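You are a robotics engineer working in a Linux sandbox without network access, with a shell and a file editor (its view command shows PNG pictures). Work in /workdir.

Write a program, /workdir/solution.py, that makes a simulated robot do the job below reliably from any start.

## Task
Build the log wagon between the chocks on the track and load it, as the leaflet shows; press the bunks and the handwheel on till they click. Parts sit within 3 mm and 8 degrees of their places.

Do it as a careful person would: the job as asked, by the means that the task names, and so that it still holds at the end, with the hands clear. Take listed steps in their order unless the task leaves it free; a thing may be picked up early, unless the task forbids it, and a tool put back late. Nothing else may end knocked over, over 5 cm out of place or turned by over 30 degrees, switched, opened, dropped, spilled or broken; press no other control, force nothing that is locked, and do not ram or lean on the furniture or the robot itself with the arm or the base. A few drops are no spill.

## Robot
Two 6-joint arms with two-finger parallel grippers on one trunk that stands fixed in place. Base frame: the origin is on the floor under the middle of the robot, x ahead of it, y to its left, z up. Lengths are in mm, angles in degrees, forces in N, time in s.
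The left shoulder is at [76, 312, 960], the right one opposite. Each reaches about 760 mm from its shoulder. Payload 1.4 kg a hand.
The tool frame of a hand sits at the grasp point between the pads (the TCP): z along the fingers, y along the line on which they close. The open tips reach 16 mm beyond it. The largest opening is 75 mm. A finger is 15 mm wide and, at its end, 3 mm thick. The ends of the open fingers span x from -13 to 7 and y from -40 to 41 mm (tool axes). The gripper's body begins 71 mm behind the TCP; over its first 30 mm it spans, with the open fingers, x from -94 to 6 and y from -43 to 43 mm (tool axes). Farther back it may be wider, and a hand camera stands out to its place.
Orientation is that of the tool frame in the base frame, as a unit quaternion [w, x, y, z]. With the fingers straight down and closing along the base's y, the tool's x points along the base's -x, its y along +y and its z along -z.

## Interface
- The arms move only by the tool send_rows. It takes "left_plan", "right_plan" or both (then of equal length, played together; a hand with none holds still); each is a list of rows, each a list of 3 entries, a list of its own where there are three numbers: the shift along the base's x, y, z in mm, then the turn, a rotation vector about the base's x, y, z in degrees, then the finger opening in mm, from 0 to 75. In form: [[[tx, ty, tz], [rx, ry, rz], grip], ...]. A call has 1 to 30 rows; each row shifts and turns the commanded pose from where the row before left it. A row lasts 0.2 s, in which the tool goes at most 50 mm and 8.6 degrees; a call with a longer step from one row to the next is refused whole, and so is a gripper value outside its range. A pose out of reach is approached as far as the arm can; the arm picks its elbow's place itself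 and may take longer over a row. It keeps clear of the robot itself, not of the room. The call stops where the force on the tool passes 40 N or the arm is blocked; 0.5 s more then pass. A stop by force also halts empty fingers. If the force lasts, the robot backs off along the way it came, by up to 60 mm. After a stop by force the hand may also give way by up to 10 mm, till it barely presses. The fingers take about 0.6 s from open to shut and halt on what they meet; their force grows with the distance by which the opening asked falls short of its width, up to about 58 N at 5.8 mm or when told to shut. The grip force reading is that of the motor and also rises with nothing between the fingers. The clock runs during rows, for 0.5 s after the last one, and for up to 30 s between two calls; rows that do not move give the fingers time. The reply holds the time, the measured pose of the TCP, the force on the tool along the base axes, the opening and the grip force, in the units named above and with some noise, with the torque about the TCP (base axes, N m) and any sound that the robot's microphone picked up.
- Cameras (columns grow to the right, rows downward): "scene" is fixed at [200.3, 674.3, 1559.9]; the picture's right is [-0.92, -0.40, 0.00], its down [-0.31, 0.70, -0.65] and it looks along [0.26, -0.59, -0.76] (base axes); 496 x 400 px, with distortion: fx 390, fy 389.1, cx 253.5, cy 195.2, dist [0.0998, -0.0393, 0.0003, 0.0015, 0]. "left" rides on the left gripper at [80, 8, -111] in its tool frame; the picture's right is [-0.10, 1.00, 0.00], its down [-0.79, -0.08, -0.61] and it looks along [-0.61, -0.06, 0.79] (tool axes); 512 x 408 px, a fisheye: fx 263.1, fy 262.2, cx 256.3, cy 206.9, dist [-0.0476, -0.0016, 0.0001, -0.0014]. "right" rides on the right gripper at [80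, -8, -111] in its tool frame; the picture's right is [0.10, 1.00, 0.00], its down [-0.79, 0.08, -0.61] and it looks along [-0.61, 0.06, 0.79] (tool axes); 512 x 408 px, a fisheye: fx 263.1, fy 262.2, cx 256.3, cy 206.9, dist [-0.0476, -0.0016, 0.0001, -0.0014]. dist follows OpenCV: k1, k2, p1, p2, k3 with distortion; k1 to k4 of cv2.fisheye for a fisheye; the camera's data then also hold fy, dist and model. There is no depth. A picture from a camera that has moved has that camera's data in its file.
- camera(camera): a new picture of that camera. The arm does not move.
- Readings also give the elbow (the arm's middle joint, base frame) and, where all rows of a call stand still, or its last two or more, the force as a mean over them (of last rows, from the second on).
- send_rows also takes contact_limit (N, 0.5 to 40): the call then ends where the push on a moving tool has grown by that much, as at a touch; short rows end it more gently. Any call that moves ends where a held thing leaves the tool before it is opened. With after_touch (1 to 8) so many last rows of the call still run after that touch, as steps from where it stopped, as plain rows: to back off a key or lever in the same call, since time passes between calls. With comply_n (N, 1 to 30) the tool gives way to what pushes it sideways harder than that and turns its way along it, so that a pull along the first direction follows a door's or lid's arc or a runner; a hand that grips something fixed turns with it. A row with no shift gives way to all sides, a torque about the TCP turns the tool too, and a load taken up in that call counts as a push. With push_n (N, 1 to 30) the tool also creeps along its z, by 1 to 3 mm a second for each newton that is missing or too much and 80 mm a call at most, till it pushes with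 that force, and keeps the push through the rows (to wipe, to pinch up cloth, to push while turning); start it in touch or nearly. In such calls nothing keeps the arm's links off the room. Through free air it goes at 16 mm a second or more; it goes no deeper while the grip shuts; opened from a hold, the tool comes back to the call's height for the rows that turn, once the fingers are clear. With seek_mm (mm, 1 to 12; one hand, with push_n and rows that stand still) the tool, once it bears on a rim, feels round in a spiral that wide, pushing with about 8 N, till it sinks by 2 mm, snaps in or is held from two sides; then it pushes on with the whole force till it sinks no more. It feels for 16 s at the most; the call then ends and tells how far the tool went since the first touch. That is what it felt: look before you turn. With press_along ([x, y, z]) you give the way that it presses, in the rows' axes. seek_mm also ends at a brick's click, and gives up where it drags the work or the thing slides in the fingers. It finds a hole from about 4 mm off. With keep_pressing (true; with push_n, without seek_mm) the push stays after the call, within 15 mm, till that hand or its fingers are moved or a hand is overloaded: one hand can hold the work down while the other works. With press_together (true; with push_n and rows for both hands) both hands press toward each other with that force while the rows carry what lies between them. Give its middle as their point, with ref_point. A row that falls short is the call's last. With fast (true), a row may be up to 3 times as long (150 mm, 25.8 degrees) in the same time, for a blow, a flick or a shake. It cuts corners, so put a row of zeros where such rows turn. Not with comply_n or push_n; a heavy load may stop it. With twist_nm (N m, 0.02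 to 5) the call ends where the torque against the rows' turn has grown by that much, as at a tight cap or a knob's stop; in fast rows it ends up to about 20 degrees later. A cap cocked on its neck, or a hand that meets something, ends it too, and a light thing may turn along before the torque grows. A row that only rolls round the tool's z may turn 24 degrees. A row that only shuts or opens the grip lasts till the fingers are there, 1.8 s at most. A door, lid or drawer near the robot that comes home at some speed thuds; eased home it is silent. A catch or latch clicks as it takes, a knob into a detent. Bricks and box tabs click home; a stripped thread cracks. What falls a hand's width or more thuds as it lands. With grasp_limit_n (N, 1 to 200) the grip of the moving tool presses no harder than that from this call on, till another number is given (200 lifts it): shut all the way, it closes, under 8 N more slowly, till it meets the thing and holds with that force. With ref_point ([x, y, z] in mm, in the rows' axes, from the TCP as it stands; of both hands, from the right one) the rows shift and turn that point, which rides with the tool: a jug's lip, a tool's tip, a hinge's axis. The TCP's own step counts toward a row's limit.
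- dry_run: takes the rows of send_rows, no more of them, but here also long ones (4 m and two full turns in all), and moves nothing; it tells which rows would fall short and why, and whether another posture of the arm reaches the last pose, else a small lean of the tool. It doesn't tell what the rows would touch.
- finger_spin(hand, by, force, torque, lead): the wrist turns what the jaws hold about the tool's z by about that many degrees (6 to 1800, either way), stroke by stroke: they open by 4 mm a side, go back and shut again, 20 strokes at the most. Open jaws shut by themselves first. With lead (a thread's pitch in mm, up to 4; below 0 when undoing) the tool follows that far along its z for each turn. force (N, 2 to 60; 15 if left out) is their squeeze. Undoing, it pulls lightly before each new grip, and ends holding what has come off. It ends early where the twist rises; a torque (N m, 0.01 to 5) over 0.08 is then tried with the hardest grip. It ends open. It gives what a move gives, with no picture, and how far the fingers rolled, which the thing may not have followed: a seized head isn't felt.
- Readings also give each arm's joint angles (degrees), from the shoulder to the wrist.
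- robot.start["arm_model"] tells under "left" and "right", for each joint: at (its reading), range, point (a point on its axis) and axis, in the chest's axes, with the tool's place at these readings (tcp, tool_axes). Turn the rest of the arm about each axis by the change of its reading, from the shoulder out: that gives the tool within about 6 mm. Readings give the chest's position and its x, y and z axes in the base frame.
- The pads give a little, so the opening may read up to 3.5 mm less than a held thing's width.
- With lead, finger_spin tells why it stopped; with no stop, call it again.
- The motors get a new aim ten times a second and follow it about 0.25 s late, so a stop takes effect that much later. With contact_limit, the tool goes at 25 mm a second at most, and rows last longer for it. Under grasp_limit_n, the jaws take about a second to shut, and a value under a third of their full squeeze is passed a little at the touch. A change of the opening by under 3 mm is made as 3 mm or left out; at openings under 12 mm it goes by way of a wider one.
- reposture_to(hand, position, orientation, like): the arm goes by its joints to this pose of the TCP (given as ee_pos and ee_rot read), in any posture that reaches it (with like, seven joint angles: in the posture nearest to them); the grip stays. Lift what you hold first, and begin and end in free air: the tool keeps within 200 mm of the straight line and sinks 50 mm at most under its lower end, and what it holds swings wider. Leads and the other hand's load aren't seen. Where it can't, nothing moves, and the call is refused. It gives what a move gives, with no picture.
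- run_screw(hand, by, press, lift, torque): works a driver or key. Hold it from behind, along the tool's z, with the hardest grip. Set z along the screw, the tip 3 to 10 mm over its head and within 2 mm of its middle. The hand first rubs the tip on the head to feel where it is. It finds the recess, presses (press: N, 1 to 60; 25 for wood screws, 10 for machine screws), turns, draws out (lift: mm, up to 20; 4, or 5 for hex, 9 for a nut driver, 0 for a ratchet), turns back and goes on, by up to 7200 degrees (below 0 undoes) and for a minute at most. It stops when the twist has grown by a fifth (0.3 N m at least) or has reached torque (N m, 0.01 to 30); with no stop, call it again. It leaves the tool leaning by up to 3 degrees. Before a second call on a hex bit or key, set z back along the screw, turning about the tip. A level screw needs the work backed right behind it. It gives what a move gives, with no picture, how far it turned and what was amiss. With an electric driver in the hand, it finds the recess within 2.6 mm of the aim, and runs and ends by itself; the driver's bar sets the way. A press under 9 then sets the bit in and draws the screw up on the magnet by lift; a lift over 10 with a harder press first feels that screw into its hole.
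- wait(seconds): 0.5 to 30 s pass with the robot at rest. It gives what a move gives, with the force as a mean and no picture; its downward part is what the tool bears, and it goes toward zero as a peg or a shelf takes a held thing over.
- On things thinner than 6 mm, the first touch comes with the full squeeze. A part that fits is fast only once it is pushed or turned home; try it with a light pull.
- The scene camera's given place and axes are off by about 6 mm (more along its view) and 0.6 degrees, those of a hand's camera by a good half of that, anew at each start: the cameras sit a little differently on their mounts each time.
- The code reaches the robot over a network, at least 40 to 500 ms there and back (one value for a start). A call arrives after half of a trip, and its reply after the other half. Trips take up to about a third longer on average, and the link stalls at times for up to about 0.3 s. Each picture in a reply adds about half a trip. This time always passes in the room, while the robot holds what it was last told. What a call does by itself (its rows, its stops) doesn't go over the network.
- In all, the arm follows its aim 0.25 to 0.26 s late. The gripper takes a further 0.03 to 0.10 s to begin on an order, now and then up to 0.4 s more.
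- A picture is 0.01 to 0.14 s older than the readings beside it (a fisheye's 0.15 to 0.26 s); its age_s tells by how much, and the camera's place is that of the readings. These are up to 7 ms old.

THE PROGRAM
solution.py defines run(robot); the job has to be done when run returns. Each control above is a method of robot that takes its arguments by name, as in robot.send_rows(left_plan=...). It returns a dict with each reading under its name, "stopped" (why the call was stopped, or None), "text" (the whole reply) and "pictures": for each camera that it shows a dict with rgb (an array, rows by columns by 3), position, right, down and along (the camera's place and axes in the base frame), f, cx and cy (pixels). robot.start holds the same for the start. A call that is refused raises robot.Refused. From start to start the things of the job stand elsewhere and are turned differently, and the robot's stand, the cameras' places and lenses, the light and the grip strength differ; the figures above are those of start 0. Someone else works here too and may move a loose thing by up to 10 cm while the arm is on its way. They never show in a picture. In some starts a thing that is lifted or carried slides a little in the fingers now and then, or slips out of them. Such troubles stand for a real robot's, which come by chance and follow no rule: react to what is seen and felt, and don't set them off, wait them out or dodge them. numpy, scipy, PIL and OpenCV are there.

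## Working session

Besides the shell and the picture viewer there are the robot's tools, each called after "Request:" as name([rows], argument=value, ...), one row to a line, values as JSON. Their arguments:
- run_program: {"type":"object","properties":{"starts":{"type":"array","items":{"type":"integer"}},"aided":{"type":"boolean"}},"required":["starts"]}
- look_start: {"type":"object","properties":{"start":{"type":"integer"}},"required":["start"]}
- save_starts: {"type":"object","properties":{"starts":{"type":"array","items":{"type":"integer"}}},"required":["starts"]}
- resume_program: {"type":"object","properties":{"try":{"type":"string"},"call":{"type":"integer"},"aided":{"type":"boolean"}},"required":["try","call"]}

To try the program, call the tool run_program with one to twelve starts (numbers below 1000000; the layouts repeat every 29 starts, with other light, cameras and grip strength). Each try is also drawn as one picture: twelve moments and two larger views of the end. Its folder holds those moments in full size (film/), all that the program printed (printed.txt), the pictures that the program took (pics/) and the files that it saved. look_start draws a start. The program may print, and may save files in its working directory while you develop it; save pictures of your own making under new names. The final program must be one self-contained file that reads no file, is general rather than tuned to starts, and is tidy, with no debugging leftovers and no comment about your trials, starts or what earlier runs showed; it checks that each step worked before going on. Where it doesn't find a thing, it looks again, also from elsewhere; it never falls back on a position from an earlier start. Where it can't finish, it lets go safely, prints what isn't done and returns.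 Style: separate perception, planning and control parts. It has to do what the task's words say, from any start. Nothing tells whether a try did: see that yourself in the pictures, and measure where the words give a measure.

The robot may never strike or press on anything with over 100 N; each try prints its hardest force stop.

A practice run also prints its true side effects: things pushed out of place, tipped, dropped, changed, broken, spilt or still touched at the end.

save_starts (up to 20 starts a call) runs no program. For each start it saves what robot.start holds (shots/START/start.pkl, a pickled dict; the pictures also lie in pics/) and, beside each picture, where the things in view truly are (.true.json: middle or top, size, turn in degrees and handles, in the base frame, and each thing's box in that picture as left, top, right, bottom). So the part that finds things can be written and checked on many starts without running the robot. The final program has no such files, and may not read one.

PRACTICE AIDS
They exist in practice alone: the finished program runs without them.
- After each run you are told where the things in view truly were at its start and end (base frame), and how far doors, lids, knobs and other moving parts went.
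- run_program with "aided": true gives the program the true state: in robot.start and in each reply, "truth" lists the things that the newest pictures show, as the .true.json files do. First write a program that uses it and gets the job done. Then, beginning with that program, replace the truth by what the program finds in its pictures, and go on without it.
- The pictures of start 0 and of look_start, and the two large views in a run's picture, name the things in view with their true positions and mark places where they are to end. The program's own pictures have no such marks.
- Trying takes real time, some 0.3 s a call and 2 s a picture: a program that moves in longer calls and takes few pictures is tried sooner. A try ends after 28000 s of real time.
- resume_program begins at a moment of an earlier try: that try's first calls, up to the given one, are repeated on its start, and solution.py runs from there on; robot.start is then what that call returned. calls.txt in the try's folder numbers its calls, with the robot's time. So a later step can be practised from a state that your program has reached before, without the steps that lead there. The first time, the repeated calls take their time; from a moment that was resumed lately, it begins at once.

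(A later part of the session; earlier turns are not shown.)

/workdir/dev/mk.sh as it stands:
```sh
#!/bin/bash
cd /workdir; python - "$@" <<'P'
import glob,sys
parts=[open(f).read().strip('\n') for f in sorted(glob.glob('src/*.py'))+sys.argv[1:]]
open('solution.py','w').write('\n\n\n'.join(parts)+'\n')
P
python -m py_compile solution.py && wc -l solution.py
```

Request:
resume_program(try="074_start164", call=504)

```text
start 164: the program ran to its end; ended at 955 s after 60 calls; force stops 0; side effects: none; picture: runs/080_start164/film.png
truly, at the start (base frame, mm): wheelset middle [421.0, -128.0, 764.0], turned 0.0 degrees; wheelset middle [458.0, -215.0, 768.0], turned -89.0 degrees; wagon frame middle [560.0, 365.0, 785.0], turned 2.0 degrees; knuckle coupler middle [586.0, 270.0, 756.0], turned 93.0 degrees; knuckle coupler middle [638.0, 292.0, 756.0], turned -86.0 degrees; stake middle [441.0, 273.0, 783.0], turned -88.0 degrees; stake middle [478.0, 274.0, 783.0], turned -88.0 degrees; stake middle [515.0, 275.0, 783.0], turned -88.0 degrees; stake middle [552.0, 276.0, 783.0], turned -88.0 degrees; log middle [654.0, -226.0, 765.0], turned -89.0 degrees; log middle [598.0, -227.0, 765.0], turned -89.0 degrees; log middle [542.0, -228.0, 765.0], turned -89.0 degrees; log bunk middle [459.0, -269.0, 757.0], turned -89.0 degrees; log bunk middle [416.0, -355.0, 755.0], turned 169.0 degrees; brake handwheel middle [679.0, 220.0, 748.0], turned 70.0 degrees; wheel and log board middle [540.0, -228.0, 748.0], turned -89.0 degrees
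truly, at the end (base frame, mm): wheelset middle [585.0, 103.0, 784.0], turned 90.0 degrees; wheelset middle [585.0, -2.0, 784.0], turned -90.0 degrees; wagon frame middle [586.0, 51.0, 810.0], turned -90.0 degrees; knuckle coupler middle [586.0, 176.0, 803.0], turned 90.0 degrees; knuckle coupler middle [586.0, -75.0, 803.0], turned -90.0 degrees; stake middle [478.0, 274.0, 783.0], turned -88.0 degrees; stake middle [515.0, 275.0, 783.0], turned -88.0 degrees; stake middle [552.0, 276.0, 783.0], turned -88.0 degrees; log middle [654.0, -225.0, 765.0], turned -89.0 degrees; log middle [599.0, -227.0, 765.0], turned -89.0 degrees; log middle [543.0, -228.0, 765.0], turned -89.0 degrees; log bunk middle [442.0, -21.0, 749.0], turned -89.0 degrees; log bunk middle [586.0, 103.0, 823.0], turned -90.0 degrees; brake handwheel middle [679.0, 220.0, 748.0], turned 70.0 degrees; wagon frame board middle [561.0, 325.0, 752.0], turned -88.0 degrees; wheel and log board middle [541.0, -228.0, 748.0], turned -89.0 degrees
```

```bash
cd /workdir && tail -5 runs/080_start164/log.txt | cut -c1-170; dev/mk.sh; python3 dev/unused.py | tail -9; grep -nE "open\(|pickle|DBG|truth|import " solution.py | head -20; grep -niE "start [0-9]|trial|earlier run|debug|todo|xxx" solution.py | head; sed -n 1,40p solution.py
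```

```text
[518 1s]    take opening 17.0
[520 1s]    withdraw None
[520 1s]    withdraw None
[561 1s]      glide right left 0.2 off [0.82 0.22] F [-3.4 -1.3 12.3] 41 calls
[564 1s] END None 26.9 [425.5  -18.59 749.89]
3179 solution.py
never loaded: ['__add__', '__len__', '_']
outline unused args ['eye'] locals []
default never overridden Fingers hide margin
default never overridden None painted halo
default never overridden None edging count
default never overridden None best_views count
default never overridden Scene free_spots count
long lines []
Counter({110: 106, 120: 56, 130: 3})
7:import collections
8:import contextlib
9:import copy
10:import itertools
12:import cv2
13:import numpy as np
14:from scipy import linalg, ndimage
15:from scipy.sparse import csgraph
16:from scipy.spatial.transform import Rotation
"""Builds the log wagon on the chocked track and loads it, as the leaflet shows.

Perception registers each hand picture to the grid of the cutting mat and fits models of the parts to it.
Planning chooses grasps that the arms can reach at both the pick and the place, clear of everything else.
Control drives the soft arms by their readings and checks each step. Lengths in mm, angles in degrees.
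"""
import collections
import contextlib
import copy
import itertools

import cv2
import numpy as np
from scipy import linalg, ndimage
from scipy.sparse import csgraph
from scipy.spatial.transform import Rotation

# ======================================================================================================
# Geometry
# ======================================================================================================

EX, EY, EZ = np.eye(3)
SIDES = (-1, 1)


def unit(v):
    v = np.asarray(v, float)
    return v / (np.linalg.norm(v, axis=-1, keepdims=True) + 1e-12)


def turn(rotvec_rad):
    return cv2.Rodrigues(np.asarray(rotvec_rad, float))[0]


def turns(axis, radians):
    """Rotation matrices about one unit axis, for an array of angles."""
    cross = np.cross(np.eye(3), axis)
    angle = np.asarray(radians, float)[..., None, None]
    return np.eye(3) + np.sin(angle) * cross + (1 - np.cos(angle)) * (cross @ cross)
```

Request:
run_program(starts=[259,260,261,262,263,264,265,266,267,268,271,272])

```text
start 259: the program ran to its end; ended at 1547 s after 983 calls; force stops 0; side effects: none; picture: runs/081_start259/film.png
truly, at the start (base frame, mm): wheelset middle [310.0, -61.0, 768.0], turned -17.0 degrees; wheelset middle [346.0, -133.0, 768.0], turned -88.0 degrees; wagon frame middle [441.0, 445.0, 785.0], turned 1.0 degrees; knuckle coupler middle [475.0, 358.0, 756.0], turned -89.0 degrees; knuckle coupler middle [697.0, 388.0, 748.0], turned -93.0 degrees; stake middle [321.0, 354.0, 783.0], turned -89.0 degrees; stake middle [358.0, 355.0, 783.0], turned -89.0 degrees; stake middle [395.0, 356.0, 783.0], turned -89.0 degrees; stake middle [432.0, 357.0, 783.0], turned -89.0 degrees; log middle [542.0, -140.0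, 765.0], turned -88.0 degrees; log middle [486.0, -142.0, 765.0], turned -88.0 degrees; log middle [430.0, -144.0, 765.0], turned -88.0 degrees; log bunk middle [348.0, -187.0, 757.0], turned -88.0 degrees; log bunk middle [349.0, -235.0, 757.0], turned -88.0 degrees; brake handwheel middle [598.0, 472.0, 748.0], turned -108.0 degrees; wheel and log board middle [428.0, -144.0, 748.0], turned -88.0 degrees
truly, at the end (base frame, mm): wheelset middle [485.0, 202.0, 784.0], turned 90.0 degrees; wheelset middle [485.0, 98.0, 784.0], turned -90.0 degrees; wagon frame middle [485.0, 150.0, 810.0], turned -90.0 degrees; knuckle coupler middle [484.0, 276.0, 803.0], turned 90.0 degrees; knuckle coupler middle [487.0, 24.0, 803.0], turned -89.0 degrees; stake middle [520.0, 202.0, 850.0], turned -168.0 degrees; stake middle [450.0, 202.0, 850.0], turned -87.0 degrees; stake middle [451.0, 98.0, 850.0], turned 37.0 degrees; stake middle [521.0, 98.0, 850.0], turned -160.0 degrees; log middle [471.0, 151.0, 845.0], turned -90.0 degrees; log middle [486.0, 151.0, 870.0], turned -90.0 degrees; log middle [501.0, 151.0, 845.0], turned -90.0 degrees; log bunk middle [486.0, 98.0, 823.0], turned -90.0 degrees; log bunk middle [485.0, 202.0, 823.0], turned -90.0 degrees; brake handwheel middle [460.0, 52.0, 845.0], turned -98.0 degrees; wagon frame board middle [443.0, 405.0, 752.0], turned -89.0 degrees
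near log: the right arm was stopped: stopped in row 5 (right hand): the held thing left the tool; the commanded pose is now the measured one
The wagon is built and loaded.

start 260: the program ran to its end; ended at 3381 s after 1581 calls; force stops 0; side effects: none; picture: runs/081_start260/film.png
truly, at the start (base frame, mm): wheelset middle [273.0, -214.0, 768.0], turned 117.0 degrees; wheelset middle [312.0, -295.0, 768.0], turned -88.0 degrees; wagon frame middle [385.0, 296.0, 785.0], turned 3.0 degrees; knuckle coupler middle [421.0, 211.0, 756.0], turned -87.0 degrees; knuckle coupler middle [687.0, 251.0, 748.0], turned -25.0 degrees; stake middle [268.0, 202.0, 783.0], turned -87.0 degrees; stake middle [305.0, 204.0, 783.0], turned -87.0 degrees; stake middle [342.0, 206.0, 783.0], turned -87.0 degrees; stake middle [379.0, 208.0, 783.0], turned -87.0 degrees; log middle [509.0, -304.0, 765.0], turned -88.0 degrees; log middle [453.0, -306.0, 765.0], turned -88.0 degrees; log middle [397.0, -307.0, 765.0], turned -88.0 degrees; log bunk middle [314.0, -349.0, 757.0], turned -88.0 degrees; log bunk middle [225.0, -327.0, 751.0], turned 14.0 degrees; brake handwheel middle [528.0, 198.0, 756.0], turned -88.0 degrees; wheel and log board middle [395.0, -307.0, 748.0], turned -88.0 degrees
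truly, at the end (base frame, mm): wheelset middle [436.0, -52.0, 784.0], turned 90.0 degrees; wheelset middle [436.0, 52.0, 784.0], turned -90.0 degrees; wagon frame middle [435.0, 0.0, 810.0], turned -89.0 degrees; knuckle coupler middle [434.0, 126.0, 803.0], turned 91.0 degrees; knuckle coupler middle [436.0, -126.0, 803.0], turned -89.0 degrees; stake middle [400.0, 51.0, 850.0], turned -104.0 degrees; stake middle [471.0, -52.0, 850.0], turned -135.0 degrees; stake middle [470.0, 53.0, 850.0], turned 76.0 degrees; log middle [420.0, 1.0, 845.0], turned -89.0 degrees; log middle [450.0, 0.0, 845.0], turned 91.0 degrees; log middle [435.0, 1.0, 870.0], turned 91.0 degrees; log bunk middle [435.0, 52.0, 823.0], turned -89.0 degrees; log bunk middle [436.0, -52.0, 823.0], turned 90.0 degrees; brake handwheel middle [410.0, -98.0, 845.0], turned -48.0 degrees; wheel and log board middle [394.0, -307.0, 748.0], turned -88.0 degrees; yellow duster middle [504.0, -512.0, 765.0], its own corners [[488.0, -549.0, 743.0], [380.0, -530.0, 747.0], [462.0, -516.0, 794.0], [622.0, -548.0, 744.0]], 27% lying open
left coupler: the coupler is not where it was
right bunk: the right arm was stopped: stopped in row 6 (right hand): the held thing left the tool; the commanded pose is now the measured one
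near stake of the right bunk: the stake is not where it was
far log: the right arm was stopped: stopped in row 5 (right hand): the held thing left the tool; the commanded pose is now the measured one
last look: the stake is not where it was
Not done: near stake of the right bunk

start 261: the program ran to its end; ended at 2322 s after 1226 calls; force stops 0; side effects: none; picture: runs/081_start261/film.png
truly, at the start (base frame, mm): wheelset middle [405.0, -98.0, 764.0], turned -116.0 degrees; wheelset middle [468.0, -175.0, 768.0], turned -89.0 degrees; wagon frame middle [511.0, 403.0, 785.0], turned 5.0 degrees; knuckle coupler middle [551.0, 319.0, 756.0], turned -85.0 degrees; knuckle coupler middle [700.0, 369.0, 748.0], turned 62.0 degrees; stake middle [398.0, 304.0, 783.0], turned -85.0 degrees; stake middle [435.0, 308.0, 783.0], turned -85.0 degrees; stake middle [471.0, 311.0, 783.0], turned -85.0 degrees; stake middle [508.0, 315.0, 783.0], turned -85.0 degrees; log middle [664.0, -186.0, 765.0], turned -89.0 degrees; log middle [608.0, -187.0, 765.0], turned -89.0 degrees; log middle [552.0, -188.0, 765.0], turned -89.0 degrees; log bunk middle [469.0, -229.0, 757.0], turned -89.0 degrees; log bunk middle [432.0, -272.0, 757.0], turned -93.0 degrees; brake handwheel middle [751.0, 351.0, 748.0], turned -46.0 degrees; wagon frame board middle [515.0, 363.0, 752.0], turned -85.0 degrees
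truly, at the end (base frame, mm): wheelset middle [586.0, 152.0, 784.0], turned -90.0 degrees; wheelset middle [586.0, 48.0, 784.0], turned -90.0 degrees; wagon frame middle [586.0, 100.0, 810.0], turned -90.0 degrees; knuckle coupler middle [586.0, 225.0, 803.0], turned 90.0 degrees; knuckle coupler middle [587.0, -26.0, 803.0], turned -90.0 degrees; stake middle [621.0, 152.0, 850.0], turned -169.0 degrees; stake middle [622.0, 48.0, 850.0], turned -63.0 degrees; stake middle [550.0, 47.0, 850.0], turned -161.0 degrees; stake middle [550.0, 151.0, 850.0], turned -105.0 degrees; log middle [585.0, 100.0, 870.0], turned 91.0 degrees; log middle [569.0, 99.0, 845.0], turned -90.0 degrees; log middle [601.0, 100.0, 845.0], turned -89.0 degrees; log bunk middle [587.0, 48.0, 823.0], turned 90.0 degrees; log bunk middle [586.0, 152.0, 823.0], turned 91.0 degrees; brake handwheel middle [561.0, 1.0, 845.0], turned -115.0 degrees; wagon frame board middle [515.0, 363.0, 752.0], turned -85.0 degrees
right bunk: the bunk is not where it was
last look: the stake is not where it was
The wagon is built and loaded.

start 262: the program ran to its end; ended at 1728 s after 962 calls; force stops 0; side effects: none; picture: runs/081_start262/film.png
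truly, at the start (base frame, mm): wheelset middle [320.0, -99.0, 760.0], turned -94.0 degrees; wheelset middle [311.0, -201.0, 768.0], turned -7.0 degrees; wagon frame middle [425.0, 349.0, 785.0], turned 5.0 degrees; knuckle coupler middle [465.0, 265.0, 756.0], turned -85.0 degrees; knuckle coupler middle [636.0, 279.0, 748.0], turned 166.0 degrees; stake middle [312.0, 250.0, 783.0], turned -85.0 degrees; stake middle [349.0, 254.0, 783.0], turned -85.0 degrees; stake middle [385.0, 257.0, 783.0], turned -85.0 degrees; stake middle [422.0, 260.0, 783.0], turned -85.0 degrees; log middle [559.0, -225.0, 765.0], turned -90.0 degrees; log middle [503.0, -225.0, 765.0], turned -90.0 degrees; log middle [447.0, -225.0, 765.0], turned -90.0 degrees; log bunk middle [387.0, -347.0, 752.0], turned 88.0 degrees; log bunk middle [438.0, -119.0, 757.0], turned -99.0 degrees; brake handwheel middle [601.0, 327.0, 748.0], turned -93.0 degrees; chocked track middle [485.0, 50.0, 758.0], turned -90.0 degrees
truly, at the end (base frame, mm): wheelset middle [486.0, -2.0, 784.0], turned -90.0 degrees; wagon frame middle [486.0, 50.0, 810.0], turned -90.0 degrees; knuckle coupler middle [486.0, -76.0, 803.0], turned -90.0 degrees; stake middle [452.0, 102.0, 850.0], turned -141.0 degrees; stake middle [451.0, -2.0, 850.0], turned -161.0 degrees; stake middle [521.0, -2.0, 850.0], turned -152.0 degrees; stake middle [522.0, 102.0, 850.0], turned 167.0 degrees; log middle [487.0, 49.0, 870.0], turned -90.0 degrees; log middle [503.0, 48.0, 845.0], turned -90.0 degrees; log middle [470.0, 49.0, 845.0], turned 90.0 degrees; log bunk middle [486.0, -2.0, 823.0], turned 90.0 degrees; log bunk middle [487.0, 102.0, 823.0], turned -90.0 degrees; brake handwheel middle [460.0, -48.0, 845.0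], turned 167.0 degrees; wagon frame board middle [429.0, 309.0, 752.0], turned -85.0 degrees; yellow duster middle [554.0, -463.0, 765.0], its own corners [[538.0, -499.0, 743.0], [430.0, -480.0, 747.0], [512.0, -467.0, 794.0], [672.0, -499.0, 744.0]], 27% lying open; wheel and log board middle [444.0, -225.0, 748.0], turned -90.0 degrees
The wagon is built and loaded.

start 263: the program ran to its end; ended at 1565 s after 981 calls; force stops 0; side effects: none; picture: runs/081_start263/film.png
truly, at the start (base frame, mm): wheelset middle [270.0, 10.0, 764.0], turned 43.0 degrees; wheelset middle [299.0, -103.0, 768.0], turned -91.0 degrees; wagon frame middle [373.0, 457.0, 785.0], turned -2.0 degrees; knuckle coupler middle [402.0, 369.0, 756.0], turned -92.0 degrees; knuckle coupler middle [489.0, 348.0, 756.0], turned 30.0 degrees; stake middle [248.0, 374.0, 783.0], turned -92.0 degrees; stake middle [285.0, 372.0, 783.0], turned -92.0 degrees; stake middle [322.0, 371.0, 783.0], turned -92.0 degrees; stake middle [359.0, 370.0, 783.0], turned -92.0 degrees; log middle [495.0, -119.0, 765.0], turned -91.0 degrees; log middle [439.0, -119.0, 765.0], turned -91.0 degrees; log middle [383.0, -118.0, 765.0], turned -91.0 degrees; log bunk middle [299.0, -157.0, 757.0], turned -91.0 degrees; log bunk middle [278.0, -216.0, 757.0], turned -97.0 degrees; brake handwheel middle [687.0, 370.0, 748.0], turned 74.0 degrees; wheel and log board middle [381.0, -118.0, 748.0], turned -91.0 degrees
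truly, at the end (base frame, mm): wheelset middle [435.0, 202.0, 784.0], turned 90.0 degrees; wheelset middle [436.0, 98.0, 784.0], turned -90.0 degrees; wagon frame middle [436.0, 150.0, 810.0], turned -90.0 degrees; knuckle coupler middle [437.0, 24.0, 803.0], turned -90.0 degrees; knuckle coupler middle [435.0, 276.0, 803.0], turned 90.0 degrees; stake middle [401.0, 97.0, 850.0], turned -89.0 degrees; stake middle [401.0, 202.0, 850.0], turned -178.0 degrees; stake middle [472.0, 202.0, 850.0], turned -133.0 degrees; stake middle [473.0, 98.0, 850.0], turned 178.0 degrees; log middle [437.0, 151.0, 870.0], turned -90.0 degrees; log middle [421.0, 151.0, 845.0], turned -90.0 degrees; log middle [453.0, 150.0, 845.0], turned -90.0 degrees; log bunk middle [436.0, 98.0, 823.0], turned -90.0 degrees; log bunk middle [436.0, 202.0, 823.0], turned -90.0 degrees; brake handwheel middle [411.0, 52.0, 845.0], turned -49.0 degrees; wagon frame board middle [373.0, 417.0, 752.0], turned -92.0 degrees
last look: the stake is not where it was
The wagon is built and loaded.

start 264: the program ran to its end; ended at 2076 s after 1170 calls; force stops 0; side effects: none; picture: runs/081_start264/film.png
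truly, at the start (base frame, mm): wheelset middle [393.0, -135.0, 764.0], turned 67.0 degrees; wheelset middle [462.0, -210.0, 768.0], turned -88.0 degrees; wagon frame middle [527.0, 367.0, 785.0], turned -2.0 degrees; knuckle coupler middle [573.0, 291.0, 756.0], turned 164.0 degrees; knuckle coupler middle [786.0, 347.0, 748.0], turned 69.0 degrees; stake middle [401.0, 284.0, 783.0], turned -92.0 degrees; stake middle [438.0, 283.0, 783.0], turned -92.0 degrees; stake middle [475.0, 281.0, 783.0], turned -92.0 degrees; stake middle [512.0, 280.0, 783.0], turned -92.0 degrees; log middle [658.0, -217.0, 765.0], turned -88.0 degrees; log middle [604.0, -289.0, 765.0], turned 90.0 degrees; log middle [546.0, -221.0, 765.0], turned -88.0 degrees; log bunk middle [464.0, -264.0, 757.0], turned -88.0 degrees; log bunk middle [431.0, -349.0, 755.0], turned 168.0 degrees; brake handwheel middle [700.0, 243.0, 748.0], turned -175.0 degrees; wagon frame board middle [525.0, 327.0, 752.0], turned -92.0 degrees
truly, at the end (base frame, mm): wheelset middle [586.0, 102.0, 784.0], turned 90.0 degrees; wheelset middle [586.0, -2.0, 784.0], turned -90.0 degrees; wagon frame middle [586.0, 49.0, 810.0], turned -90.0 degrees; knuckle coupler middle [586.0, 175.0, 803.0], turned 90.0 degrees; knuckle coupler middle [587.0, -76.0, 803.0], turned -90.0 degrees; stake middle [550.0, 101.0, 850.0], turned 160.0 degrees; stake middle [622.0, 102.0, 850.0], turned -103.0 degrees; stake middle [551.0, -3.0, 850.0], turned -109.0 degrees; stake middle [622.0, -2.0, 850.0], turned -119.0 degrees; log middle [586.0, 49.0, 869.0], turned -90.0 degrees; log middle [569.0, 48.0, 845.0], turned 90.0 degrees; log middle [603.0, 49.0, 845.0], turned -90.0 degrees; log bunk middle [587.0, -3.0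, 823.0], turned -90.0 degrees; log bunk middle [586.0, 101.0, 823.0], turned -89.0 degrees; brake handwheel middle [561.0, -49.0, 845.0], turned -169.0 degrees; wagon frame board middle [526.0, 327.0, 752.0], turned -92.0 degrees
last look: the stake is not where it was
The wagon is built and loaded.

start 265: the program ran to its end; ended at 1650 s after 942 calls; force stops 0; side effects: none; picture: runs/081_start265/film.png
truly, at the start (base frame, mm): wheelset middle [292.0, -56.0, 764.0], turned 33.0 degrees; wheelset middle [310.0, -161.0, 768.0], turned -88.0 degrees; wagon frame middle [401.0, 401.0, 785.0], turned -5.0 degrees; knuckle coupler middle [426.0, 312.0, 756.0], turned -95.0 degrees; knuckle coupler middle [490.0, 285.0, 756.0], turned -42.0 degrees; stake middle [272.0, 324.0, 783.0], turned -95.0 degrees; stake middle [309.0, 321.0, 783.0], turned -95.0 degrees; stake middle [346.0, 318.0, 783.0], turned -95.0 degrees; stake middle [383.0, 315.0, 783.0], turned -95.0 degrees; log middle [506.0, -169.0, 765.0], turned -88.0 degrees; log middle [450.0, -170.0, 765.0], turned -88.0 degrees; log middle [394.0, -172.0, 765.0], turned -88.0 degrees; log bunk middle [272.0, -230.0, 757.0], turned 98.0 degrees; log bunk middle [313.0, -293.0, 755.0], turned 78.0 degrees; brake handwheel middle [627.0, 332.0, 748.0], turned -155.0 degrees; chocked track middle [435.0, 100.0, 758.0], turned -90.0 degrees
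truly, at the end (base frame, mm): wheelset middle [435.0, 152.0, 784.0], turned 90.0 degrees; wheelset middle [435.0, 48.0, 784.0], turned -90.0 degrees; wagon frame middle [435.0, 99.0, 810.0], turned -90.0 degrees; knuckle coupler middle [435.0, -26.0, 803.0], turned -90.0 degrees; knuckle coupler middle [436.0, 225.0, 803.0], turned 90.0 degrees; stake middle [399.0, 151.0, 850.0], turned -122.0 degrees; stake middle [470.0, 47.0, 850.0], turned 127.0 degrees; stake middle [470.0, 151.0, 850.0], turned 78.0 degrees; stake middle [399.0, 47.0, 850.0], turned 105.0 degrees; log middle [418.0, 99.0, 845.0], turned 90.0 degrees; log middle [435.0, 100.0, 870.0], turned -90.0 degrees; log middle [451.0, 99.0, 845.0], turned -90.0 degrees; log bunk middle [435.0, 47.0, 823.0], turned 90.0 degrees; log bunk middle [435.0, 151.0, 823.0], turned 90.0 degrees; brake handwheel middle [409.0, 1.0, 845.0], turned -179.0 degrees; wagon frame board middle [398.0, 362.0, 752.0], turned -95.0 degrees
near log: the right arm was stopped: stopped in row 6 (right hand): the held thing left the tool; the commanded pose is now the measured one
The wagon is built and loaded.

start 266: the program ran to its end; ended at 2063 s after 1127 calls; force stops 0; side effects: none; picture: runs/081_start266/film.png
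truly, at the start (base frame, mm): wheelset middle [371.0, -70.0, 764.0], turned -36.0 degrees; wheelset middle [385.0, -161.0, 768.0], turned 73.0 degrees; wagon frame middle [522.0, 409.0, 785.0], turned 8.0 degrees; knuckle coupler middle [437.0, 285.0, 756.0], turned -1.0 degrees; knuckle coupler middle [571.0, 340.0, 756.0], turned -81.0 degrees; stake middle [374.0, 308.0, 783.0], turned -81.0 degrees; stake middle [410.0, 314.0, 783.0], turned -81.0 degrees; stake middle [447.0, 319.0, 783.0], turned -81.0 degrees; stake middle [483.0, 325.0, 783.0], turned -81.0 degrees; log middle [610.0, -190.0, 765.0], turned -93.0 degrees; log middle [554.0, -187.0, 765.0], turned -93.0 degrees; log middle [499.0, -185.0, 765.0], turned -93.0 degrees; log bunk middle [413.0, -221.0, 757.0], turned -93.0 degrees; log bunk middle [411.0, -269.0, 757.0], turned -93.0 degrees; brake handwheel middle [635.0, 358.0, 756.0], turned -152.0 degrees; wagon frame board middle [487.0, 374.0, 752.0], turned -81.0 degrees
truly, at the end (base frame, mm): wheelset middle [536.0, 152.0, 784.0], turned 90.0 degrees; wheelset middle [536.0, 48.0, 784.0], turned 90.0 degrees; wagon frame middle [537.0, 100.0, 810.0], turned -90.0 degrees; knuckle coupler middle [537.0, -25.0, 803.0], turned -91.0 degrees; knuckle coupler middle [537.0, 226.0, 803.0], turned 90.0 degrees; stake middle [572.0, 48.0, 850.0], turned -29.0 degrees; stake middle [572.0, 152.0, 850.0], turned -118.0 degrees; stake middle [501.0, 152.0, 850.0], turned -18.0 degrees; stake middle [502.0, 49.0, 850.0], turned 137.0 degrees; log middle [536.0, 101.0, 870.0], turned -90.0 degrees; log middle [520.0, 101.0, 845.0], turned -90.0 degrees; log middle [551.0, 101.0, 845.0], turned 90.0 degrees; log bunk middle [537.0, 48.0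, 823.0], turned -90.0 degrees; log bunk middle [537.0, 152.0, 823.0], turned -90.0 degrees; brake handwheel middle [511.0, 2.0, 845.0], turned -174.0 degrees; wagon frame board middle [487.0, 374.0, 752.0], turned -81.0 degrees
left wheelset: the wheelset is not where it was
The wagon is built and loaded.

start 267: the program ran to its end; ended at 1669 s after 1032 calls; force stops 0; side effects: none; picture: runs/081_start267/film.png
truly, at the start (base frame, mm): wheelset middle [413.0, -25.0, 764.0], turned 157.0 degrees; wheelset middle [413.0, -111.0, 768.0], turned -90.0 degrees; wagon frame middle [495.0, 455.0, 785.0], turned 0.0 degrees; knuckle coupler middle [527.0, 368.0, 756.0], turned -90.0 degrees; knuckle coupler middle [573.0, 368.0, 756.0], turned -90.0 degrees; stake middle [373.0, 367.0, 783.0], turned -90.0 degrees; stake middle [410.0, 367.0, 783.0], turned -90.0 degrees; stake middle [447.0, 367.0, 783.0], turned -90.0 degrees; stake middle [484.0, 367.0, 783.0], turned -90.0 degrees; log middle [609.0, -125.0, 765.0], turned -90.0 degrees; log middle [553.0, -125.0, 765.0], turned -90.0 degrees; log middle [497.0, -125.0, 765.0], turned -90.0 degrees; log bunk middle [358.0, -169.0, 757.0], turned -104.0 degrees; log bunk middle [411.0, -232.0, 757.0], turned 79.0 degrees; brake handwheel middle [653.0, 425.0, 748.0], turned -63.0 degrees; yellow duster middle [604.0, -363.0, 765.0], its own corners [[588.0, -399.0, 743.0], [480.0, -380.0, 747.0], [562.0, -367.0, 794.0], [722.0, -399.0, 744.0]], 27% lying open
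truly, at the end (base frame, mm): wheelset middle [536.0, 202.0, 784.0], turned -90.0 degrees; wheelset middle [535.0, 98.0, 784.0], turned -90.0 degrees; wagon frame middle [536.0, 150.0, 810.0], turned -90.0 degrees; knuckle coupler middle [536.0, 24.0, 803.0], turned -90.0 degrees; stake middle [571.0, 202.0, 850.0], turned -130.0 degrees; stake middle [571.0, 97.0, 850.0], turned -100.0 degrees; stake middle [501.0, 202.0, 850.0], turned 36.0 degrees; stake middle [501.0, 99.0, 850.0], turned -74.0 degrees; log middle [535.0, 150.0, 870.0], turned -90.0 degrees; log middle [520.0, 150.0, 845.0], turned -90.0 degrees; log middle [551.0, 151.0, 845.0], turned -90.0 degrees; log bunk middle [536.0, 98.0, 823.0], turned -91.0 degrees; log bunk middle [536.0, 202.0, 823.0], turned -90.0 degrees; brake handwheel middle [510.0, 52.0, 845.0], turned -151.0 degrees; wagon frame board middle [496.0, 415.0, 752.0], turned -90.0 degrees; yellow duster middle [604.0, -363.0, 765.0], its own corners [[588.0, -399.0, 743.0], [480.0, -380.0, 747.0], [562.0, -367.0, 794.0], [722.0, -399.0, 744.0]], 27% lying open
top log: the log is not where it was
The wagon is built and loaded.

start 268: the program ran to its end; ended at 2189 s after 1237 calls; force stops 0; side effects: none; picture: runs/081_start268/film.png
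truly, at the start (base frame, mm): wheelset middle [455.0, -58.0, 768.0], turned -93.0 degrees; wheelset middle [466.0, -119.0, 768.0], turned -88.0 degrees; wagon frame middle [545.0, 455.0, 785.0], turned 0.0 degrees; knuckle coupler middle [574.0, 341.0, 756.0], turned -118.0 degrees; knuckle coupler middle [798.0, 365.0, 748.0], turned -78.0 degrees; stake middle [423.0, 367.0, 783.0], turned -90.0 degrees; stake middle [460.0, 367.0, 783.0], turned -90.0 degrees; stake middle [497.0, 367.0, 783.0], turned -90.0 degrees; stake middle [534.0, 367.0, 783.0], turned -90.0 degrees; log middle [647.0, -142.0, 765.0], turned -93.0 degrees; log middle [591.0, -140.0, 765.0], turned -93.0 degrees; log middle [535.0, -137.0, 765.0], turned -93.0 degrees; log bunk middle [450.0, -174.0, 757.0], turned -93.0 degrees; log bunk middle [448.0, -222.0, 757.0], turned -93.0 degrees; brake handwheel middle [631.0, 375.0, 756.0], turned 55.0 degrees; wheel and log board middle [533.0, -137.0, 748.0], turned -93.0 degrees
truly, at the end (base frame, mm): wheelset middle [586.0, 202.0, 784.0], turned -90.0 degrees; wheelset middle [586.0, 98.0, 784.0], turned -90.0 degrees; wagon frame middle [586.0, 150.0, 810.0], turned -90.0 degrees; knuckle coupler middle [586.0, 276.0, 803.0], turned 90.0 degrees; knuckle coupler middle [586.0, 24.0, 803.0], turned -90.0 degrees; stake middle [621.0, 202.0, 850.0], turned -48.0 degrees; stake middle [551.0, 97.0, 850.0], turned 150.0 degrees; stake middle [621.0, 98.0, 850.0], turned -103.0 degrees; stake middle [551.0, 202.0, 850.0], turned -100.0 degrees; log middle [586.0, 150.0, 870.0], turned -90.0 degrees; log middle [602.0, 150.0, 845.0], turned 90.0 degrees; log middle [571.0, 149.0, 845.0], turned -91.0 degrees; log bunk middle [586.0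, 98.0, 823.0], turned 90.0 degrees; log bunk middle [586.0, 202.0, 823.0], turned 90.0 degrees; brake handwheel middle [560.0, 52.0, 845.0], turned 14.0 degrees; wagon frame board middle [546.0, 415.0, 752.0], turned -90.0 degrees
The wagon is built and loaded.

start 271: the program ran to its end; ended at 3050 s after 1588 calls; force stops 0; side effects: none; picture: runs/081_start271/film.png
truly, at the start (base frame, mm): wheelset middle [468.0, -58.0, 764.0], turned -158.0 degrees; wheelset middle [458.0, -162.0, 768.0], turned -94.0 degrees; wagon frame middle [534.0, 418.0, 785.0], turned -6.0 degrees; knuckle coupler middle [556.0, 327.0, 756.0], turned -96.0 degrees; knuckle coupler middle [622.0, 309.0, 756.0], turned 129.0 degrees; stake middle [403.0, 344.0, 783.0], turned -96.0 degrees; stake middle [440.0, 340.0, 783.0], turned -96.0 degrees; stake middle [477.0, 336.0, 783.0], turned -96.0 degrees; stake middle [514.0, 332.0, 783.0], turned -96.0 degrees; log middle [652.0, -189.0, 765.0], turned -94.0 degrees; log middle [597.0, -185.0, 765.0], turned -94.0 degrees; log middle [541.0, -181.0, 765.0], turned -94.0 degrees; log bunk middle [377.0, -110.0, 751.0], turned 171.0 degrees; log bunk middle [451.0, -263.0, 757.0], turned -94.0 degrees; brake handwheel middle [791.0, 355.0, 748.0], turned 89.0 degrees; wagon frame board middle [530.0, 378.0, 752.0], turned -96.0 degrees
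truly, at the end (base frame, mm): wheelset middle [584.0, 152.0, 784.0], turned -89.0 degrees; wheelset middle [585.0, 48.0, 784.0], turned -89.0 degrees; wagon frame middle [585.0, 100.0, 810.0], turned -89.0 degrees; knuckle coupler middle [587.0, -26.0, 803.0], turned -89.0 degrees; knuckle coupler middle [583.0, 226.0, 803.0], turned 91.0 degrees; stake middle [621.0, 48.0, 850.0], turned 163.0 degrees; stake middle [551.0, 48.0, 850.0], turned -99.0 degrees; stake middle [728.0, 116.0, 746.0], turned 179.0 degrees; stake middle [549.0, 152.0, 850.0], turned 45.0 degrees; log middle [585.0, 101.0, 870.0], turned 91.0 degrees; log middle [600.0, 101.0, 845.0], turned -89.0 degrees; log middle [569.0, 100.0, 845.0], turned -89.0 degrees; log bunk middle [586.0, 48.0, 823.0], turned 91.0 degrees; log bunk middle [584.0, 152.0, 823.0], turned -89.0 degrees; brake handwheel middle [561.0, 2.0, 845.0], turned 112.0 degrees; wagon frame board middle [531.0, 378.0, 752.0], turned -96.0 degrees
left bunk: the left bunk did not click
left bunk: the left bunk did not click
left bunk: the left bunk did not click
last look: the stake is not where it was
Not done: far stake of the left bunk

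start 272: the program ran to its end; ended at 2096 s after 1230 calls; force stops 0; side effects: none; picture: runs/081_start272/film.png
truly, at the start (base frame, mm): wheelset middle [397.0, -180.0, 764.0], turned -73.0 degrees; wheelset middle [412.0, -270.0, 764.0], turned 106.0 degrees; wagon frame middle [528.0, 364.0, 785.0], turned -8.0 degrees; knuckle coupler middle [442.0, 260.0, 756.0], turned 175.0 degrees; knuckle coupler middle [763.0, 291.0, 748.0], turned -74.0 degrees; stake middle [395.0, 295.0, 783.0], turned -98.0 degrees; stake middle [432.0, 289.0, 783.0], turned -98.0 degrees; stake middle [468.0, 284.0, 783.0], turned -98.0 degrees; stake middle [505.0, 279.0, 783.0], turned -98.0 degrees; log middle [665.0, -234.0, 765.0], turned -87.0 degrees; log middle [609.0, -237.0, 765.0], turned -87.0 degrees; log middle [553.0, -240.0, 765.0], turned -87.0 degrees; log bunk middle [450.0, -101.0, 749.0], turned -83.0 degrees; log bunk middle [473.0, -332.0, 757.0], turned -87.0 degrees; brake handwheel middle [701.0, 314.0, 748.0], turned -105.0 degrees; chocked track middle [585.0, 50.0, 758.0], turned -90.0 degrees
truly, at the end (base frame, mm): wheelset middle [586.0, -2.0, 784.0], turned -90.0 degrees; wheelset middle [586.0, 102.0, 784.0], turned -90.0 degrees; wagon frame middle [586.0, 50.0, 810.0], turned -89.0 degrees; knuckle coupler middle [585.0, 176.0, 803.0], turned 91.0 degrees; knuckle coupler middle [587.0, -76.0, 803.0], turned -90.0 degrees; stake middle [621.0, 103.0, 850.0], turned 149.0 degrees; stake middle [552.0, -2.0, 850.0], turned -107.0 degrees; stake middle [550.0, 101.0, 850.0], turned -148.0 degrees; stake middle [622.0, -2.0, 850.0], turned -123.0 degrees; log middle [587.0, 50.0, 870.0], turned -89.0 degrees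; log middle [572.0, 50.0, 845.0], turned 91.0 degrees; log middle [602.0, 49.0, 845.0], turned -89.0 degrees; log bunk middle [586.0, 102.0, 823.0], turned -89.0 degrees; log bunk middle [587.0, -2.0, 823.0], turned -90.0 degrees; brake handwheel middle [561.0, -48.0, 845.0], turned -91.0 degrees; wagon frame board middle [523.0, 325.0, 752.0], turned -98.0 degrees
far stake of the left bunk: the far stake of the left bunk can't be put in with this grip
far stake of the left bunk: the far stake of the left bunk can't be put in with this grip
The wagon is built and loaded.
```

```bash
cd /workdir; ls; ls runs 2>/dev/null | tail -20; ls -d *081* */081* 2>/dev/null; wc -l src/*
```

```text
__pycache__
dev
pics
runs
shots
solution.py
src
start0
v
077_start254
077_start255
077_start256
077_start257
077_start258
078_start164
079_start164
080_start164
081_start259
081_start260
081_start261
081_start262
081_start263
081_start264
081_start265
081_start266
081_start267
081_start268
081_start271
081_start272
runs/081_start259
runs/081_start260
runs/081_start261
runs/081_start262
runs/081_start263
runs/081_start264
runs/081_start265
runs/081_start266
runs/081_start267
runs/081_start268
runs/081_start271
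runs/081_start272
   101 src/00_head.py
   159 src/05_solids.py
   162 src/10_camera.py
    52 src/12_fingers.py
   153 src/15_fit.py
    53 src/16_register.py
   300 src/20_parts.py
   273 src/22_find.py
   151 src/24_scene.py
   169 src/30_arm.py
   203 src/40_paths.py
   200 src/42_grasps.py
    64 src/43_pushes.py
    63 src/44_raking.py
   251 src/50_hand.py
   230 src/60_worker.py
   132 src/61_search.py
   191 src/62_place.py
   244 src/70_job.py
  3151 total
```

```bash
cd /workdir; cat src/70_job*
```

```text
# ======================================================================================================
# Control: the job
# ======================================================================================================

FITTINGS = {BUNK: Pressing, LOG: Laying}


class Job(Searcher):
    """Fills the wagon's places one after the other, and makes good what goes wrong on the way."""

    def __init__(self, robot):
        super().__init__(robot)
        self.places, self.efforts, self.tried = [], collections.Counter(), []
        self.bound_for, self.rack, self.reviewed = None, None, False

    def build(self):
        self.survey()
        self.places = wagon_places(self.scene.of(TRACK)[0])
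        self.fill()

    def fill(self):
        while max(self.efforts.values(), default=0) < 16:
            place = self.next_place()
            self.efforts[place] += 1
            try:
                if self.link.popped:
                    self.find_unsnapped()
                elif self.doubts():
                    self.clear_doubts()
                elif place:
                    self.reviewed = False
                    self.work_on(place)
                elif self.reviewed:
                    return
                else:
                    self.review()
            except Trouble as trouble:
                print(f"{place.name if place else 'last look'}: {trouble}")
                self.break_off()

    def break_off(self):
        for hand in self.hands:
            with contextlib.suppress(Trouble):
                self.withdraw(hand)

    def finish(self):
        """Leaves the hands empty and clear of the wagon."""
        self.break_off()
        for hand, get_rid in itertools.product(self.hands, (self.put_away, self.leave)):
            with contextlib.suppress(Trouble):
                if hand.held:
                    get_rid(hand)
        for hand in self.hands:
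            with contextlib.suppress(Trouble):
                self.park(hand)

    def holder(self, thing):
        return next((hand for hand in self.hands if hand.held is thing), None)

    def in_place(self, thing):
        return any(place.part is thing and place.filled for place in self.places)

    def loose(self, kind):
        return [thing for thing in self.scene.of(kind) if not self.in_place(thing)]

    def next_place(self):
        """The first place that lacks its part. A part that has come to lie in an empty place counts as put in."""
        for place in self.places:
            for part in self.loose(place.kind) if place.below.part and not place.filled else ():
                if place.holds(part) and not self.holder(part):
                    place.take_in(part)
        return next((place for place in self.places if not place.done), None)

    def doubts(self):
        """The things that were not where they had been, or seem to have left their places.

        While a hand is full, only those of the wagon count."""
        busy = any(hand.held for hand in self.hands)
        return [thing for thing in self.scene.things if not self.holder(thing)
                and (thing.doubted and not busy or thing.carrier and (thing.doubted or not self.in_place(thing)))]

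    def clear_doubts(self):
        for thing in self.doubts():
            place = next((place for place in self.places if place.part is thing), None)
            found = thing.pose if place and place.clicked else self.search(thing.kind, thing)
            thing.doubted, thing.inspected, thing.lost = False, True, found is None
            if found is not None:
                thing.pose = thing.kind.nearest(found, thing.pose)
                if place and place.below.kind is TRACK and not place.filled:
                    self.scene.take_along(place)
                if place and thing.kind is FRAME and thing.carrier:
                    self.scene.roll_along(place)
            if not self.in_place(thing):
                thing.mount_on(None)

    def find_unsnapped(self):
        """After a pop, the snapped part that stands highest is the one that has come off."""
        self.link.popped, heights = False, {}
        for place in (place for place in self.places if place.clicked):
            found = self.inspect(place.part)
            if found is not None:
                place.part.pose = place.kind.nearest(found, place.part.pose)
            heights[place] = np.inf if found is None else place.miss(place.part)[0][2]
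        if heights:
            place = max(heights, key=heights.get)
            place.clicked, place.tries, place.part.doubted = False, 0, heights[place] == np.inf

    def blockers(self, place):
        """What lies in a place or over it, the topmost first: all but the parts up to it and what rides on such a part."""
        fine = [other.part for other in self.places[:self.places.index(place) + 1] if other.filled]
        things = [thing for thing in self.scene.things if thing.kind not in LANDMARKS and thing not in fine
                  and thing.carrier not in self.scene.of(place.kind)]
        return sorted(filter(place.blocked_by, things), key=lambda thing: -thing.centre[2])

    def plan_clearing(self, parts):
        """A part to set down on the mat, and how: by one of its own grips, or else pinched as it lies."""
        arms = [hand.arm for hand in self.hands]
        for rough, part in itertools.product((False, True), parts):
            transfer = Route(arms, part, as_it_lies(part) if rough else part.kind, None, self.scene, self.tried).nearer()
            if transfer:
                return part, transfer
        return None

    def plan_unloading(self, place):
        """How to take off the last of the later parts beside a place, where they leave the fingers no room."""
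        middle = apply(place.over(), [place.kind.centre])
        later = [other.part for other in self.places[self.places.index(place) + 1:]
                 if other.filled and not other.clicked and other.part.solids.distance(middle)[0] < 60]
        clearing = self.plan_clearing(later[-1:])
        if clearing is None:
            raise Trouble("no hand has room to put it in")
        return clearing

    def plan(self, place, parts):
        """Which of the parts to move next for a place, and how."""
        arms = [hand.arm for hand in self.hands]
        routes = [Route(arms, part, part.kind, place.over(), self.scene, self.tried) for part in parts]
        if not any(route.can_put() for route in routes):
            return self.plan_unloading(place)
        best, limit = None, np.inf
        for route in routes:
            transfer = route.direct(limit)
            if transfer:
                best, limit = (route.part, transfer), transfer.cost
        limit -= DETOUR
        for route in routes:
            transfer = route.staged(limit)
            if transfer:
                best, limit = (route.part, transfer), transfer.cost - 2
        return best or self.plan_clearing(parts)

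    def work_on(self, place):
        """Takes one step towards filling a place."""
        hand = next((hand for hand in self.hands if hand.held), None)
        bound_for, self.bound_for = self.bound_for, None
        if hand and bound_for and bound_for in (place, self.rack):
            return self.fit(hand, bound_for)
        if hand:
            part = hand.held
            self.put_away(hand)
            part.doubted = True
            return
        parts, blockers = self.loose(place.kind), self.blockers(place)
        if len(blockers) == 1 and blockers[0] in parts and not place.filled:
            parts = blockers
        elif clearing := self.plan_clearing(blockers[:1]):
            return self.carry_out(place, *clearing)
        if place.filled:
            return Snapping(self, place).run()
        if plan := parts and self.plan(place, parts):
            return self.carry_out(place, *plan)
        for part in parts:
            part.doubted = not part.inspected
        if not self.doubts() and not self.rake_nearer(parts):
            self.find_another(place)

    def find_another(self, place):
        found = self.search(place.kind)
        if found is None:
            self.efforts[place] += 5
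            raise Trouble(f"no {place.kind.name} was found that a hand can take")
        self.scene.things.append(Thing(place.kind, found))

    def rake_nearer(self, parts):
        """Borrows a stake to rake in a part that no hand can grasp where it lies; tells whether it could."""
        for part, hand in itertools.product(parts, self.hands):
            plan = plan_raking(hand.arm, part, [stake for stake in self.loose(STAKE) if stake is not part], self.scene)
            if plan:
                stake, hold = plan
                self.rack = next((hole for board in self.scene.of(FRAME_BOARD) for hole in rack_places(board)
                                  if hole.holds(stake)), None)
                self.park(self.other(hand))
                self.take(hand, stake, hold)
                self.bound_for = self.rack
                self.rake(hand, part)
                return True
        return False

    def carry_out(self, place, part, transfer):
        hand = self.left if transfer.arm is self.left.arm else self.right
        self.park(self.other(hand))
        self.tried.append(transfer.take.tool)
        self.take(hand, part, transfer.take)
        self.tried[-1] = transfer.put.tool
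        if transfer.stage:
            self.set_down(hand, transfer.stage)
            part.doubted |= transfer.take.grip.rough
        else:
            self.bound_for = place
            self.fit(hand, place)
        if transfer.stage or place.filled:
            self.tried.pop()

    def fit(self, hand, place):
        self.park(self.other(hand))
        FITTINGS.get(place.kind, Fitting)(self, hand, place).run()

    def review(self):
        """Looks over both ends of the wagon, to see whether all is still in its place."""
        frame = self.scene.of(FRAME)[0]
        for side in SIDES:
            point = apply(frame.pose, (75 * side, 0, 65))
            for hand in self.hands:
                self.park(hand)
            eyes = [hand for hand in self.hands if self.face(hand, point, 200, 42, range(-40, 41, 20))]
            parts = [part for part in self.scene.of(COUPLER, HANDWHEEL, STAKE, LOG)
                     if np.linalg.norm(part.centre - point) < 90 and not part.lost]
            if eyes:
                self.see(eyes, {part: LAID if part.kind is LOG else SEATED for part in [frame, *parts]})
        self.reviewed = True


def run(robot):
    job = Job(robot)
    try:
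        job.build()
    except Exception as error:
        print("The work broke off:", error)
    job.finish()
    undone = [place.name for place in job.places if not place.done or place.part.lost]
    if job.places and not undone:
        print("The wagon is built and loaded.")
    else:
        print("Not done:", ", ".join(undone) or "the whole wagon")
```

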